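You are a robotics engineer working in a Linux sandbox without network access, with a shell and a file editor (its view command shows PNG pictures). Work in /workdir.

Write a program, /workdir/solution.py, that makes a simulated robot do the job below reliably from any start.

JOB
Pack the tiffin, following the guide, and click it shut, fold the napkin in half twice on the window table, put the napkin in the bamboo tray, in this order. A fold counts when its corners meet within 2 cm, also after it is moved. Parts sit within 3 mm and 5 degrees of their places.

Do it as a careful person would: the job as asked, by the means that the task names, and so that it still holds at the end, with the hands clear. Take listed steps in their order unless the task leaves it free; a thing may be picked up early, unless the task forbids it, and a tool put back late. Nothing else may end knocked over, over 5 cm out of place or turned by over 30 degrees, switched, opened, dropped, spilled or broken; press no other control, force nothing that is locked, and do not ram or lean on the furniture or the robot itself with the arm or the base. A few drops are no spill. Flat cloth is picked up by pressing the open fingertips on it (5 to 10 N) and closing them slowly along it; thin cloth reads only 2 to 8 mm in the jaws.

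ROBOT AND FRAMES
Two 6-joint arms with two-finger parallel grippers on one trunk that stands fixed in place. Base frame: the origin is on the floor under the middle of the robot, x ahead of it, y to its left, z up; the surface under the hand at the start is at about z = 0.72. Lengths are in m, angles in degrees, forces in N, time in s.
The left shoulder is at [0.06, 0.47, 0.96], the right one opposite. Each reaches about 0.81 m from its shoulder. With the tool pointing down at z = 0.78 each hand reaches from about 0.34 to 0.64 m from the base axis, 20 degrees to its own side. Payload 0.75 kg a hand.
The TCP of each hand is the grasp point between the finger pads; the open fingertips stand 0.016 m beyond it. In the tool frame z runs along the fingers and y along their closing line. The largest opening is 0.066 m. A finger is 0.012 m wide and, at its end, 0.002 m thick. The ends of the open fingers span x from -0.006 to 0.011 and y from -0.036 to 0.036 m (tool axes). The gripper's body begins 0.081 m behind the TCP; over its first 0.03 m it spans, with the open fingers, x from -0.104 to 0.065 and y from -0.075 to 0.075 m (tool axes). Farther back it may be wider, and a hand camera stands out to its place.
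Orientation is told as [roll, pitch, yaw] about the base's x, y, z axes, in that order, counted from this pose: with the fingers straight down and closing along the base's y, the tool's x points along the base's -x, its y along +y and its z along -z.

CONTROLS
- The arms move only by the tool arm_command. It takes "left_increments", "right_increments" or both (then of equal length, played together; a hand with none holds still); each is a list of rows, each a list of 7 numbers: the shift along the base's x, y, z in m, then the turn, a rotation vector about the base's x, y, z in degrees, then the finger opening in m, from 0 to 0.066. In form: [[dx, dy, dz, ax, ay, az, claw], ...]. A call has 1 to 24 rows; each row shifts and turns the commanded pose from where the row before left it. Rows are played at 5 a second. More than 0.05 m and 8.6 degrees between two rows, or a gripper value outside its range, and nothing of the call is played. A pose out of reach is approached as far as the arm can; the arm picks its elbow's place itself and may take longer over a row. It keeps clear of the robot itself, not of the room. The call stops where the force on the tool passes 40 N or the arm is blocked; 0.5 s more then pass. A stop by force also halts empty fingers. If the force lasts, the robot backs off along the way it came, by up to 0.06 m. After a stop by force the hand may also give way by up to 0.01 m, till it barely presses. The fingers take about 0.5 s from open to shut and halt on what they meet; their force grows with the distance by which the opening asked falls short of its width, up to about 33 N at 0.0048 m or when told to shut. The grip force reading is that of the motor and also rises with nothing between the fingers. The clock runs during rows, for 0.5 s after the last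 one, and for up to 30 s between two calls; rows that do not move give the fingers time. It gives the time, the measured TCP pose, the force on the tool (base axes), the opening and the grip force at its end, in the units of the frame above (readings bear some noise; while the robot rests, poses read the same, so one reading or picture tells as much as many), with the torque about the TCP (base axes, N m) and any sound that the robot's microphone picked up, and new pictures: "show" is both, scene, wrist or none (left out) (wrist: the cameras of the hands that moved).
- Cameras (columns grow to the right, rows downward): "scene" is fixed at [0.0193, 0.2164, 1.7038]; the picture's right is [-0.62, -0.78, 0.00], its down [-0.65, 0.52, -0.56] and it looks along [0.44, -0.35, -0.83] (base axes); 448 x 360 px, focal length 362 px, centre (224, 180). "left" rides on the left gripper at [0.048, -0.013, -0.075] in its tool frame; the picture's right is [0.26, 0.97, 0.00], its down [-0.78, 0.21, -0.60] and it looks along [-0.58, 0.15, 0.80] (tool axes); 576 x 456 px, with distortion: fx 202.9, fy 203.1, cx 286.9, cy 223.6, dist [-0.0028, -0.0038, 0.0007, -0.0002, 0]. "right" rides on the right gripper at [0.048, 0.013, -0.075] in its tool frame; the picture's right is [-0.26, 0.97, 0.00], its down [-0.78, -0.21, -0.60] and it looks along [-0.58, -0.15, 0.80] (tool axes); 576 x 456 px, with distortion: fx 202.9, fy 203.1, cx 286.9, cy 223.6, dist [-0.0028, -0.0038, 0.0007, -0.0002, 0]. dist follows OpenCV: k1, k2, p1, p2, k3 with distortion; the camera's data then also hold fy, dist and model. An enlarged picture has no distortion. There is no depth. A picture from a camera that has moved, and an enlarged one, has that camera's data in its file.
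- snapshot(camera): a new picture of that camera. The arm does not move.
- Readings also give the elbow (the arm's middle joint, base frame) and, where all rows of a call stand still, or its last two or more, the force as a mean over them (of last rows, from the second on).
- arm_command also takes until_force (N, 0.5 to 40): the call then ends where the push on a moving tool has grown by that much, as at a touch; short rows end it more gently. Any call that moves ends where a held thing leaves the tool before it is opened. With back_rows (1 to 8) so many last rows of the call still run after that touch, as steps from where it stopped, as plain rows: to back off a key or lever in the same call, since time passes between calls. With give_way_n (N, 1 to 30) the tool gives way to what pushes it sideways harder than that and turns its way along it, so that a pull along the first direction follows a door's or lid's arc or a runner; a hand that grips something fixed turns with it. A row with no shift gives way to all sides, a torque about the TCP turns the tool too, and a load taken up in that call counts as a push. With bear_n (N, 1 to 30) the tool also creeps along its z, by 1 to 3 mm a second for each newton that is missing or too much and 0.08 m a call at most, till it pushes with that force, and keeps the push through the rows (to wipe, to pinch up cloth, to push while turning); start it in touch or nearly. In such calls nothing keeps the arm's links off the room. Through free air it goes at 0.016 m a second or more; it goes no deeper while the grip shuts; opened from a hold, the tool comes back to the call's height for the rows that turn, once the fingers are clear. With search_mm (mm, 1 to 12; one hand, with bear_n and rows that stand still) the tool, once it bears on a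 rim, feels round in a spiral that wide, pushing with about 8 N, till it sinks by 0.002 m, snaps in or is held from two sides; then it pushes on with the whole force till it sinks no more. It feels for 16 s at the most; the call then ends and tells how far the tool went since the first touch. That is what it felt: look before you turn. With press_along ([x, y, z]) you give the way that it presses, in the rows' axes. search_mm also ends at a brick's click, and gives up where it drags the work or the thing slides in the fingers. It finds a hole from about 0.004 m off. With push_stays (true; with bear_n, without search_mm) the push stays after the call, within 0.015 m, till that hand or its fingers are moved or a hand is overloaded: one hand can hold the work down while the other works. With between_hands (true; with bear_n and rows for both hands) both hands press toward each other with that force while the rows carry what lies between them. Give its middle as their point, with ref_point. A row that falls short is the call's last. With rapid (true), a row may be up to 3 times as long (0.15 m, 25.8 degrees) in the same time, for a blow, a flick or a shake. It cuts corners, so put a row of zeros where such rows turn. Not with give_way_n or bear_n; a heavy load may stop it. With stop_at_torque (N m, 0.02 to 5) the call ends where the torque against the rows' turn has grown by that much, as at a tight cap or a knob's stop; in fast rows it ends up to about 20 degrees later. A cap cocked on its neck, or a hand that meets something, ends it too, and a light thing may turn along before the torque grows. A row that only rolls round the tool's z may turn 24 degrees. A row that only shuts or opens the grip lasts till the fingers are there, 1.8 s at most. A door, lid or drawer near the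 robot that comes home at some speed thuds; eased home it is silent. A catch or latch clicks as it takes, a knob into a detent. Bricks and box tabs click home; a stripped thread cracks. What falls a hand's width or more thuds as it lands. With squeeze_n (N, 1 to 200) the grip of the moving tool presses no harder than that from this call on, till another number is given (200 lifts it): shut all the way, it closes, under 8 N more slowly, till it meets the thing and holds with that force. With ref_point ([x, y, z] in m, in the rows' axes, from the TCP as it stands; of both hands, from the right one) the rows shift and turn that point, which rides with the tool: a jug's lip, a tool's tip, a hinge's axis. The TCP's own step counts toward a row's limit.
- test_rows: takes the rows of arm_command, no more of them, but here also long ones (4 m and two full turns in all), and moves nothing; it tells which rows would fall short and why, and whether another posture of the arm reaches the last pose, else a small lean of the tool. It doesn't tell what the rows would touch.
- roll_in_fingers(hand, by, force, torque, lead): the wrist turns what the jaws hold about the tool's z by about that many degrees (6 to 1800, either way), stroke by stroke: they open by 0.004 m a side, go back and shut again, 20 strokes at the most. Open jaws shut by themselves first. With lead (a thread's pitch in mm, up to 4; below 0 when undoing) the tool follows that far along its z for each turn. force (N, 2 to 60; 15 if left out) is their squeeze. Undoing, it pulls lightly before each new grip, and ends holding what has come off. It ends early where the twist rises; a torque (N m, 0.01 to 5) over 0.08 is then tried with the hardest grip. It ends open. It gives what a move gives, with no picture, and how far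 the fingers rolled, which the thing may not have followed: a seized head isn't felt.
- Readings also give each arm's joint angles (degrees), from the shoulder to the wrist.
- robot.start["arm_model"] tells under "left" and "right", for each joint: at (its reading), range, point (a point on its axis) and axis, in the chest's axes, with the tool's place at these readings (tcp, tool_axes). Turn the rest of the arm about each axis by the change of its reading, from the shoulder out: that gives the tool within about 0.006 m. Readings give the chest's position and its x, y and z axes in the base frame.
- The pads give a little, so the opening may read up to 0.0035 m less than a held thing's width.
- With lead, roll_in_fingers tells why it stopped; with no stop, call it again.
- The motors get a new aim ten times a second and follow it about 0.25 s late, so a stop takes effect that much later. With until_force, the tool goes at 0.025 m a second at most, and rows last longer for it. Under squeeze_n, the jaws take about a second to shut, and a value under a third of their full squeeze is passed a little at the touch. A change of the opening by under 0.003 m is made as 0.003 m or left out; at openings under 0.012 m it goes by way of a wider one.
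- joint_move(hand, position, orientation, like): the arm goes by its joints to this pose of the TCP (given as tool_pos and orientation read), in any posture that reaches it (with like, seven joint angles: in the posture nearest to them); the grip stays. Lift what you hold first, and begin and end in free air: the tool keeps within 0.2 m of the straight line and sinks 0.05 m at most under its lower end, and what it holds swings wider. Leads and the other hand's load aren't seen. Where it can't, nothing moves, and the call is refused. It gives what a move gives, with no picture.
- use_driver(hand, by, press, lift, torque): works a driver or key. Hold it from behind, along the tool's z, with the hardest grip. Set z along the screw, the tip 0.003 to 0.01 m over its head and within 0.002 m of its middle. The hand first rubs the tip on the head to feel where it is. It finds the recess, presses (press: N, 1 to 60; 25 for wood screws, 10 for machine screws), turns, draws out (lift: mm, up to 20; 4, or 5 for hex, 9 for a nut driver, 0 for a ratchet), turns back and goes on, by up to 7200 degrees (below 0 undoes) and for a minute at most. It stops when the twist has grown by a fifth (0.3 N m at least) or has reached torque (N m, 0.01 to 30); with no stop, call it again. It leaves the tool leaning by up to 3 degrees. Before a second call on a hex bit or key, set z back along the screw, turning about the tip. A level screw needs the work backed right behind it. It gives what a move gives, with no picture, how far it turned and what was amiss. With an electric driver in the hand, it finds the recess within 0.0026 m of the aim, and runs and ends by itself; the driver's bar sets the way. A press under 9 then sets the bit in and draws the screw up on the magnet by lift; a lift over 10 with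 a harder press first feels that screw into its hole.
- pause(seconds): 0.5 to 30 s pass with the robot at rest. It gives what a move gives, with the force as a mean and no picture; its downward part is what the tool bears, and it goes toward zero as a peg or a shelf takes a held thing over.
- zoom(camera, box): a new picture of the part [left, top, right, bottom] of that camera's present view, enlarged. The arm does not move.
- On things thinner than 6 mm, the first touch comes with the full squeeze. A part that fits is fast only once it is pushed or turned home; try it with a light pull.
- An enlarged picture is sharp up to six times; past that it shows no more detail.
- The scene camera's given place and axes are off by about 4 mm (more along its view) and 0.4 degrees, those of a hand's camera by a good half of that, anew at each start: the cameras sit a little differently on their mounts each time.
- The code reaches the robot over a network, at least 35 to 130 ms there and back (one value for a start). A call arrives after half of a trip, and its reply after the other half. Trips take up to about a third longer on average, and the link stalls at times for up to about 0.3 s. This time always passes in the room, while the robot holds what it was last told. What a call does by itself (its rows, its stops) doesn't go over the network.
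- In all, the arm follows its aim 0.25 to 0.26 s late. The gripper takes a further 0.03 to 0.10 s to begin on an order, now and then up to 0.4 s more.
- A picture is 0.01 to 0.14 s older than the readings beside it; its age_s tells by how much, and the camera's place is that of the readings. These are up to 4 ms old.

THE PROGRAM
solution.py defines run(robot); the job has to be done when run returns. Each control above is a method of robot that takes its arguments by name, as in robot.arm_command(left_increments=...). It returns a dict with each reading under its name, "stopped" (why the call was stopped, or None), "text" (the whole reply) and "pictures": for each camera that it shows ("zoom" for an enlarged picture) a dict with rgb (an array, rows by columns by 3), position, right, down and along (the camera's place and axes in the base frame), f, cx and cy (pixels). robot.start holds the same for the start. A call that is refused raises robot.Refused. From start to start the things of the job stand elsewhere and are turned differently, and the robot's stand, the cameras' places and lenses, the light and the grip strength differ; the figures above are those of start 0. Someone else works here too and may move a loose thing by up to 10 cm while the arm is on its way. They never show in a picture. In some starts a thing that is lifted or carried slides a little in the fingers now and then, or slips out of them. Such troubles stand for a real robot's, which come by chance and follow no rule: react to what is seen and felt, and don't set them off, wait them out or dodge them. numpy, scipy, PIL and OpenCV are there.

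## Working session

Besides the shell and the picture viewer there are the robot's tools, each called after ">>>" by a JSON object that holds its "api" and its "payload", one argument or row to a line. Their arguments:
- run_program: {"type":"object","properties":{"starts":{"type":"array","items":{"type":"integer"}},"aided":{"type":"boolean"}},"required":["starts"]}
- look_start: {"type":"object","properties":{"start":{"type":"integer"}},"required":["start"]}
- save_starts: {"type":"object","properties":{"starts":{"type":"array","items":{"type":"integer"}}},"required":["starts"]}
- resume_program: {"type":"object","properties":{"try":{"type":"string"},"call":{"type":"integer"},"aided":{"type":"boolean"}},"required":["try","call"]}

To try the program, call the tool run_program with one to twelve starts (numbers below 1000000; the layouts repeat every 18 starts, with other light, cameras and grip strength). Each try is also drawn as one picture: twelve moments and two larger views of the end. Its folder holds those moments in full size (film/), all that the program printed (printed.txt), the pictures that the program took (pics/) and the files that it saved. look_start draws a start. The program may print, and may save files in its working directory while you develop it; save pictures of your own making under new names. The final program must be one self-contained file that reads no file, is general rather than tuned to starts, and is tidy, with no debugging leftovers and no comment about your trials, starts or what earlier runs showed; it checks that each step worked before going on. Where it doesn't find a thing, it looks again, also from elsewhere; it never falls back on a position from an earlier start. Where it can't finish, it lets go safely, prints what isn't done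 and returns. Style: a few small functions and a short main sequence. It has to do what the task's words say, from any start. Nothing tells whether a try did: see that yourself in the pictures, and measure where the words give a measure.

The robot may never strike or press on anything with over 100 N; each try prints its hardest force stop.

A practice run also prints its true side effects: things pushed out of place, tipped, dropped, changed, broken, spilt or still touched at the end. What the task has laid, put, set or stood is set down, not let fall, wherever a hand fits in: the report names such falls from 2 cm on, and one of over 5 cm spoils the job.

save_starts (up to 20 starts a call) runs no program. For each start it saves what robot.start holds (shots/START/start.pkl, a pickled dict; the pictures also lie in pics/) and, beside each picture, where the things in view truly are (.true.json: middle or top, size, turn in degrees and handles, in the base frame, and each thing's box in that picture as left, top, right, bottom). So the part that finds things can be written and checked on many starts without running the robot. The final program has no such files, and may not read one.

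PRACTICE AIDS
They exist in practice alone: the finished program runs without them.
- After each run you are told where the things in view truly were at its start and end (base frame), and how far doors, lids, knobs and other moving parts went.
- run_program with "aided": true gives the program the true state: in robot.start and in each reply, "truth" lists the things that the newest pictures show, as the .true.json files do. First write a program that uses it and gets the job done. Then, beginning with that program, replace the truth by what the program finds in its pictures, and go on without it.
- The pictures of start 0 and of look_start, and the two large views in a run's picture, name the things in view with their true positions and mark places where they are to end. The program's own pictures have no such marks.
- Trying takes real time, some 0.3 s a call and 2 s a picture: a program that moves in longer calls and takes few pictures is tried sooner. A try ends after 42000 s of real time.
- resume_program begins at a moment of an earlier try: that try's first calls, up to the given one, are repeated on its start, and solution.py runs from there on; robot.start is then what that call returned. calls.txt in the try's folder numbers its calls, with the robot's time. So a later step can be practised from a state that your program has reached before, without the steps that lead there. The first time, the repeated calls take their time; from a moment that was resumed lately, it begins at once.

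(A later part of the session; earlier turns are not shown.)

```bash
cd /workdir; wc -l src/*.py; cat src/70_napkin.py
```

```text
   81 src/10_head.py
  193 src/20_arm.py
  141 src/30_view.py
  116 src/40_calib.py
  206 src/50_things.py
   30 src/55_survey.py
  365 src/60_tiffin.py
  301 src/70_napkin.py
 1433 total


# ---------------------------------------------------------------- the napkin

NAPKIN, CHECKS = 0.26, 0.028                   # its side, and the period of its pattern
PRESS = dict(bear_n=9, press_along=[0, 0, -1])
FIRST_END, FIRST_WAY = np.array([0.345, 0.01, TABLE_Z]), np.radians(-150)      # where each crease is laid, and from which way
SECOND_END, SECOND_WAY = np.array([0.41, 0.005, TABLE_Z]), np.radians(-60)
FIRST_PATH = ((-0.19, 0.145), (-0.17, 0.105), (-0.13, 0.072), (-0.025, 0.06), (0, 0.014))
SECOND_PATH = ((-0.2, 0.145), (-0.18, 0.105), (-0.14, 0.072), (-0.025, 0.06), (0, 0.014))
KEEL = (0.046, 0.03, 0.018)
WIDE, RUCK, RISE, MODE, RIN, RLEAN = 0.046, 0.013, 0.004, 0, 0.05, 0.27
Box = namedtuple("Box", "middle sides angle axes")


class Cloth:
    """Where some views show the napkin, on a plan round a point."""

    def __init__(self, views, centre, half=0.16, z=TABLE_Z + 0.002):
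        self.plan = Plan(centre[:2], half, 0.001)
        votes = sum(self.vote(view, z) for view in views)
        mask = cv2.morphologyEx(np.uint8(votes > 0), cv2.MORPH_OPEN, disc(2))
        _, patches, sizes, _ = cv2.connectedComponentsWithStats(cv2.morphologyEx(mask, cv2.MORPH_CLOSE, disc(4)))
        self.mask = (patches > 0) & (sizes[patches, cv2.CC_STAT_AREA] > 1000)
        self.points = self.plan.xy[self.mask]
        rim = self.mask & (cv2.dilate(np.uint8((votes < 0) & ~self.mask), disc(1)) > 0)
        slope = np.stack(np.gradient(cv2.GaussianBlur(np.float32(self.mask), (0, 0), 3)), -1)
        self.rim, self.outward = self.plan.xy[rim], -unit(slope[rim] + 1e-9)

    def vote(self, view, z):
        """Above 0 for cloth (red checks, and what is not as yellow as wood beside them), below 0 for none."""
        rgb, seen = self.plan.lay(view, view.rgb, z)
        red, green, blue = np.moveaxis(rgb, 2, 0)
        total = rgb.sum(2) + 20
        seen = (seen > 0.5) & (total > 0.3 * np.percentile(total, 95))
        yellow = (green - blue) / total
        checks = cv2.erode(np.uint8(seen & ((red - 2 * green + blue) / total > 0.1)), disc(2))
        if checks.sum() < 50:
            return -1.0 * seen
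        near = cv2.dilate(checks, disc(26)) > 0
        pale = np.median(yellow[seen & (cv2.morphologyEx(checks, cv2.MORPH_CLOSE, disc(14)) > 0)])
        wood = np.float32(seen & (yellow > pale + 0.025))
        around = cv2.blur(yellow * wood, (61, 61)) / (cv2.blur(wood, (61, 61)) + 1e-6)
        cloth = near & (yellow < pale + np.maximum(0.025, 0.5 * (around - pale)))
        return seen * np.where(cloth | (checks > 0), 1.0, -0.9)

    def recentre(self, box):
        """A box's middle, moved so that its sides lie on the edges in sight."""
        middle = box.middle
        for axis, half in zip(box.axes, box.sides / 2):
            facing, along = self.outward @ axis[:2], (self.rim - middle[:2]) @ axis[:2]
            shifts = [np.median(along[sign * facing > 0.9]) - sign * half for sign in (1, -1) if (sign * facing > 0.9).sum() > 25]
            middle = middle + axis * np.mean(shifts or [0])
        return middle

    def box(self, near):
        """The rectangle that fits it, with its first axis near a bearing."""
        angle = near + wrap(np.angle(((self.outward @ [1, 1j]) ** 4).sum()) / 4 - near, np.pi / 2)
        axes = turn(angle * UP).T[:2]
        along = self.points @ axes[:, :2].T
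        low, high = np.percentile(along, [5, 95], axis=0)
        return Box(at((low + high) / 2 @ axes, TABLE_Z), (high - low) / 0.9, angle, axes)


def stripes(view, point, across, span):
    """How far a point lies past the beginning of a red stripe, judged from the checks within a span of it."""
    a, b = np.meshgrid(np.arange(-span, span, 0.001), np.arange(-0.03, 0.03, 0.001))
    pixels = view.project(at(point, TABLE_Z + 0.001) + a[..., None] * across + b[..., None] * np.cross(UP, across))
    seen = sample(view.free, pixels) > 0.5
    rgb, phases = sample(view.rgb, pixels)[seen], 2 * np.pi / CHECKS * np.c_[a[seen], b[seen]]
    waves = np.linalg.lstsq(np.c_[np.sin(phases), np.cos(phases), np.ones(len(rgb))], rgb @ [1, -2, 1] / (rgb.sum(1) + 20), rcond=None)[0]
    return np.arctan2(waves[2], waves[0]) * CHECKS / (2 * np.pi)


def survey(arm, guess, near=0.0):
    """The napkin's box from two views of one hand; and the first view."""
    arm.opening = OPEN
    for _ in range(3):
        views, side = [], np.sign(arm.shoulder[1])
        for yaw in (0.0, -side * np.pi / 2):
            spot = arm.shoulder + limited(at(guess - 0.03 * heading(yaw) - arm.shoulder, 0), 0.56)
            arm.move(*arm.reaching(at(spot, TABLE_Z + 0.22), hand_pose(yaw)))
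            views.append(look(arm))
        box = Cloth(views, guess, 0.33).box(near)
        DEBUG("survey", box)
        if gap(box.middle, guess) < 0.08:
            break
        guess = box.middle
    return box, views[0]


def hover(poses, box, red=None):
    """Bring the hands over their poses, and correct these by the edges and the stripes seen from there."""
    for arm, (pos, rot) in poses.items():
        arm.move(*arm.reaching(pos + rot @ TIP + 0.18 * UP, rot))
    settle({arm: arm.reaching(pos + rot @ TIP + 0.09 * UP, rot) for arm, (pos, rot) in poses.items()}, 0.01)
    better = {}
    for arm, (pos, rot) in poses.items():
        view = look(arm)
        shift = Cloth([view], arm.tip, 0.19).recentre(box) - box.middle
        DEBUG("hover", {arm: shift})
        if np.linalg.norm(shift) > 0.025:
            raise Mishap("the napkin has moved")
        if red is not None:
            shift = shift - red * stripes(view, pos + shift + rot @ TIP, red, 0.042)
        better[arm] = pos + shift, rot
    return better


def lift_off(arms, height):
    """Take the push off pressing hands and raise them straight up."""
    goals = {arm: arm.pos + height * UP for arm in arms}
    play({arm: [[*0.004 * unit(at(arm.pos - arm.shoulder, 0)) + 0.012 * UP, 0, 0, 0, arm.opening]] for arm in arms})
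    for _ in range(16):
        if low := [arm for arm in arms if arm.pos[2] < goals[arm][2] - 0.0015]:
            play({arm: [[*at(0.5 * (goals[arm] - arm.pos), max(0.003, height / 2)), 0, 0, 0, arm.opening]] for arm in low})


def levelling(arm):
    """The row that turns a hand about its fingertips till both stand equally high."""
    line = arm.rot[:, 1]
    spin = np.cross(line, at(line, 0))
    return [*np.cross(arm.rot @ TIP, spin), *np.degrees(spin), arm.opening]


def press_on(poses):
    """Set the open fingertips on the cloth at these poses, both pressing alike."""
    creep = {arm: 0.004 * unit(at(pos - arm.shoulder, 0)) for arm, (pos, _) in poses.items()}
    for height in (0.03, 0.014):
        settle({arm: (pos - creep[arm] + height * UP, rot) for arm, (pos, rot) in poses.items()}, height / 8)
    DEBUG("above", poses)
    play({arm: [[*-creep[arm] / 9, 0, 0, 0, arm.opening]] * 9 for arm in poses}, **PRESS)
    play({arm: [levelling(arm)] + [[0] * 6 + [arm.opening]] * 2 for arm in poses}, **PRESS)


def press_astride(poses, red):
    """Press the fingertips on, evenly on both sides of a middle line where a red stripe begins."""
    for tolerance in (0.0025, 0.003, 0.004, CHECKS):
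        press_on(poses)
        misses = {arm: stripes(look(arm), arm.tip, red, 0.042) for arm in poses}
        DEBUG("pressed", misses)
        poses = {arm: (pos - 0.7 * misses[arm] * red, rot) for arm, (pos, rot) in poses.items() if abs(misses[arm]) > tolerance}
        if not poses:
            return
        lift_off(poses, 0.016)


def stroke(openings):
    """Move each hand's pressed fingertips through its openings."""
    play({arm: [[0] * 6 + [width] for width in widths] for arm, widths in openings.items()}, **PRESS)
    for arm, widths in openings.items():
        arm.opening = widths[-1]


def pinch_layer(arms, thickness=0.004):
    """With the fingertips pressed on, pinch up a single layer."""
    stroke({arm: [*np.arange(arm.opening - 0.004, 0.0105, -0.004), 0, 0, 0] for arm in arms})
    for _ in range(3):
        if halted := [arm for arm in arms if arm.width > thickness]:
            DEBUG("shut", arms, [])
            stroke({arm: (0.026, 0.026, 0, 0, 0) for arm in halted})
    DEBUG("shut", arms, [])
    if min(arm.width for arm in arms) < 0.0005:
        raise Mishap("the napkin is not in the fingers")


def pinch_layers(arm, ridge, rise):
    """With the fingertips pressed on, push all layers up into a ridge, ease off the table and take it by its faces."""
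    stroke({arm: [*np.linspace(arm.opening, ridge, 11)[1:], ridge]})
    lift_off([arm], rise)
    arm.grip(0.0, 2)


def carry(holds, ahead, places, step=0.02):
    """Take what the hands hold through places, each a point for its middle and a turn; give the last poses.

    holds gives each hand's fingertips and orientation for the middle at the origin and no turn. A hand
    that has to lean for its reach does so about the held crease, which lies across the bearing `ahead`.
    """
    ways = {arm: [] for arm in holds}
    for point, spin in places:
        for arm, (tip, rot) in holds.items():
            tip, toward = point + turn(spin * UP) @ tip, ahead + spin
            toward += np.pi * (heading(toward) @ (tip - arm.shoulder) < 0)
            ways[arm].append(arm.reaching(tip, turn(spin * UP) @ rot, toward))
    sweep(ways, step)
    return {arm: way[-1] for arm, way in ways.items()}


def drape(holds, ahead, end, toward, path):
    """Lift pinched cloth till it hangs, brush it along toward a bearing and lay it flat up to `end`; give the turn made."""
    start, spin = at(np.mean([arm.tip - tip for arm, (tip, _) in holds.items()], 0), TABLE_Z), wrap(toward - ahead)
    begin, *slope = [end + way * heading(toward) + height * UP for way, height in path]
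    settle(carry(holds, ahead, [(start + 0.03 * UP, 0)]), 0.003)
    DEBUG("lifted", holds)
    carry(holds, ahead, [(at(start + (begin - start) * k, begin[2]), spin * k) for k in (0, 0.25, 0.5, 0.75, 1, 1, 1)])
    DEBUG("hang", toward)
    settle(carry(holds, ahead, [(point, spin) for point in slope], 0.012), 0.004)
    DEBUG("down", toward)
    return spin


def let_go(arms, toward):
    """Open the fingers a little, and tip the ridge over forward on the way up."""
    for arm in arms:
        arm.opening = 0.02
    play({arm: [[0] * 6 + [w] for w in (0.012, 0.02)] for arm in arms})
    sweep({arm: [arm.reaching(arm.tip + way * heading(toward) + rise * away(arm.rot), arm.rot) for way, rise in ((0.02, 0.02), (0.025, 0.08))]
           for arm in arms}, 0.01)


def slide_napkin(arm, middle, shift):
    """Press the open fingertips on the napkin and draw it along the table."""
    arm.opening = OPEN
    pos, rot = arm.reaching(middle + 0.07 * unit(shift), hand_pose(wrap(bearing(shift), np.pi)))
    arm.move(pos + 0.07 * UP, rot)
    press_on({arm: (pos, rot)})
    for _ in range(4):
        rest = at(pos + shift - arm.pos, 0)
        count = int(np.linalg.norm(rest) / 0.008)
        if count > 1:
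            play({arm: [[*rest / count, 0, 0, 0, OPEN]] * count}, bear_n=4, press_along=[0, 0, -1])
        DEBUG("slid", rest)
    settle({arm: (arm.pos + 0.08 * UP, arm.rot)}, 0.01)


def line_ends(left, right, box):
    """The hands' poses at both ends of the middle line that runs across the table; None if these are out of easy reach."""
    poses = {}
    for arm, yaw in ((left, box.angle - np.pi / 2), (right, box.angle + np.pi / 2)):
        poses[arm] = pos, rot = arm.reaching(box.middle - heading(yaw) * (box.sides[1] / 2 - 0.03), hand_pose(yaw, 0.21, yaw), yaw)
        if pos[0] < 0.29 or rot[2, 2] > -0.85 or any(arm.posture(pos + rise * UP, rot, 0.08) is None for rise in (0, 0.1)):
            return None
    return poses


def first_fold(left, right, box, red):
    """Pinch both ends of the middle line, let the halves hang together, and draw them toward the robot."""
    poses, left.opening, right.opening = line_ends(left, right, box), 0.04, 0.04
    press_astride(hover(poses, box, red * box.axes[0]), red * box.axes[0])
    pinch_layer(poses)
    half = at(left.tip - right.tip, 0) * 0.502
    drape({left: (half, poses[left][1]), right: (-half, poses[right][1])}, bearing(half) + np.pi / 2, FIRST_END, FIRST_WAY, FIRST_PATH)
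    let_go(poses, FIRST_WAY)
    DEBUG("left", FIRST_WAY)


def second_fold(left, right, box, red):
    """Ruck up both ends of the doubled napkin's middle line, pinch them, and lay the hanging halves down together."""
    (inward, across), back = box.axes, box.angle + np.pi
    right.opening, left.opening, red = WIDE if MODE else 0.04, WIDE, red * across
    poses = {right: right.reaching(box.middle + RIN * inward, hand_pose(box.angle, RLEAN, back), back),
             left: left.reaching(box.middle - 0.045 * inward, hand_pose(back, 0.27, box.angle), box.angle + np.pi / 2)}
    press_astride(hover(poses, box, red), red)
    DEBUG("see", "press")
    stroke({arm: arm.opening - np.linspace(0, RUCK, 4)[1:] for arm in poses})
    DEBUG("see", "ruck")
    lift_off([left], RISE)
    DEBUG("see", "rise")
    left.grip(0.0, 3)
    DEBUG("see", "left")
    if MODE:
        stroke({right: np.linspace(right.opening, 0.022, 4)[1:]})
        lift_off([right], RISE)
        right.grip(0.0, 2)
    else:
        pinch_layer([right], 0.006)
    DEBUG("see", "right")
    DEBUG("shut", [left, right], [])
    half = at(left.tip - right.tip, 0) * 0.5
    drape({left: (half, poses[left][1]), right: (-half, poses[right][1])}, box.angle + np.pi / 2, SECOND_END, box.angle + np.pi / 2, SECOND_PATH)
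    let_go(poses, box.angle + np.pi / 2)
    DEBUG("left", box.angle + np.pi / 2)


def put_napkin(arm, box, tray):
    """Pinch the folded napkin at its last crease and draw it over the rim into the tray."""
    arm.opening, ahead = KEEL[0], box.angle + np.pi / 2
    pose = arm.reaching(box.middle + (box.sides[1] / 2 - KEEL[2]) * box.axes[1], hand_pose(ahead), ahead + np.pi)
    press_on(hover({arm: pose}, box))
    DEBUG("see", "press")
    if KEEL[1]:
        stroke({arm: np.arange(arm.opening - 0.004, KEEL[1] - 0.001, -0.004)})
        lift_off([arm], 0.004)
        arm.grip(0.0, 2)
    else:
        pinch_layer([arm], 0.02)
    DEBUG("see", "keel")
    DEBUG("shut", [arm], [])
    inward = wrap(tray.yaw, np.pi / 2) - np.pi / 2
    entry = tray.pos - 0.125 * heading(inward)
    way = [(at(arm.tip + 0.01 * heading(ahead), TABLE_Z + 0.02), 0)]
    way += [(at(tray.pos + along * heading(inward), z), wrap(inward - ahead))
            for along, z in ((-0.115, 0.765), (-0.075, 0.767), (0.02, 0.758), (0.048, 0.742))]
    settle(carry({arm: (np.zeros(3), pose[1])}, ahead + np.pi, way, 0.01), 0.003)
    DEBUG("down", inward)
    play({arm: [[0] * 6 + [width] for width in (*[0] * 4, *np.linspace(0.01, KEEL[0], 6))]}, **dict(PRESS, bear_n=5))
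    arm.opening = KEEL[0]
    lift_off([arm], 0.016)
    arm.move(arm.pos + 0.1 * UP)
    DEBUG("left", inward)
```

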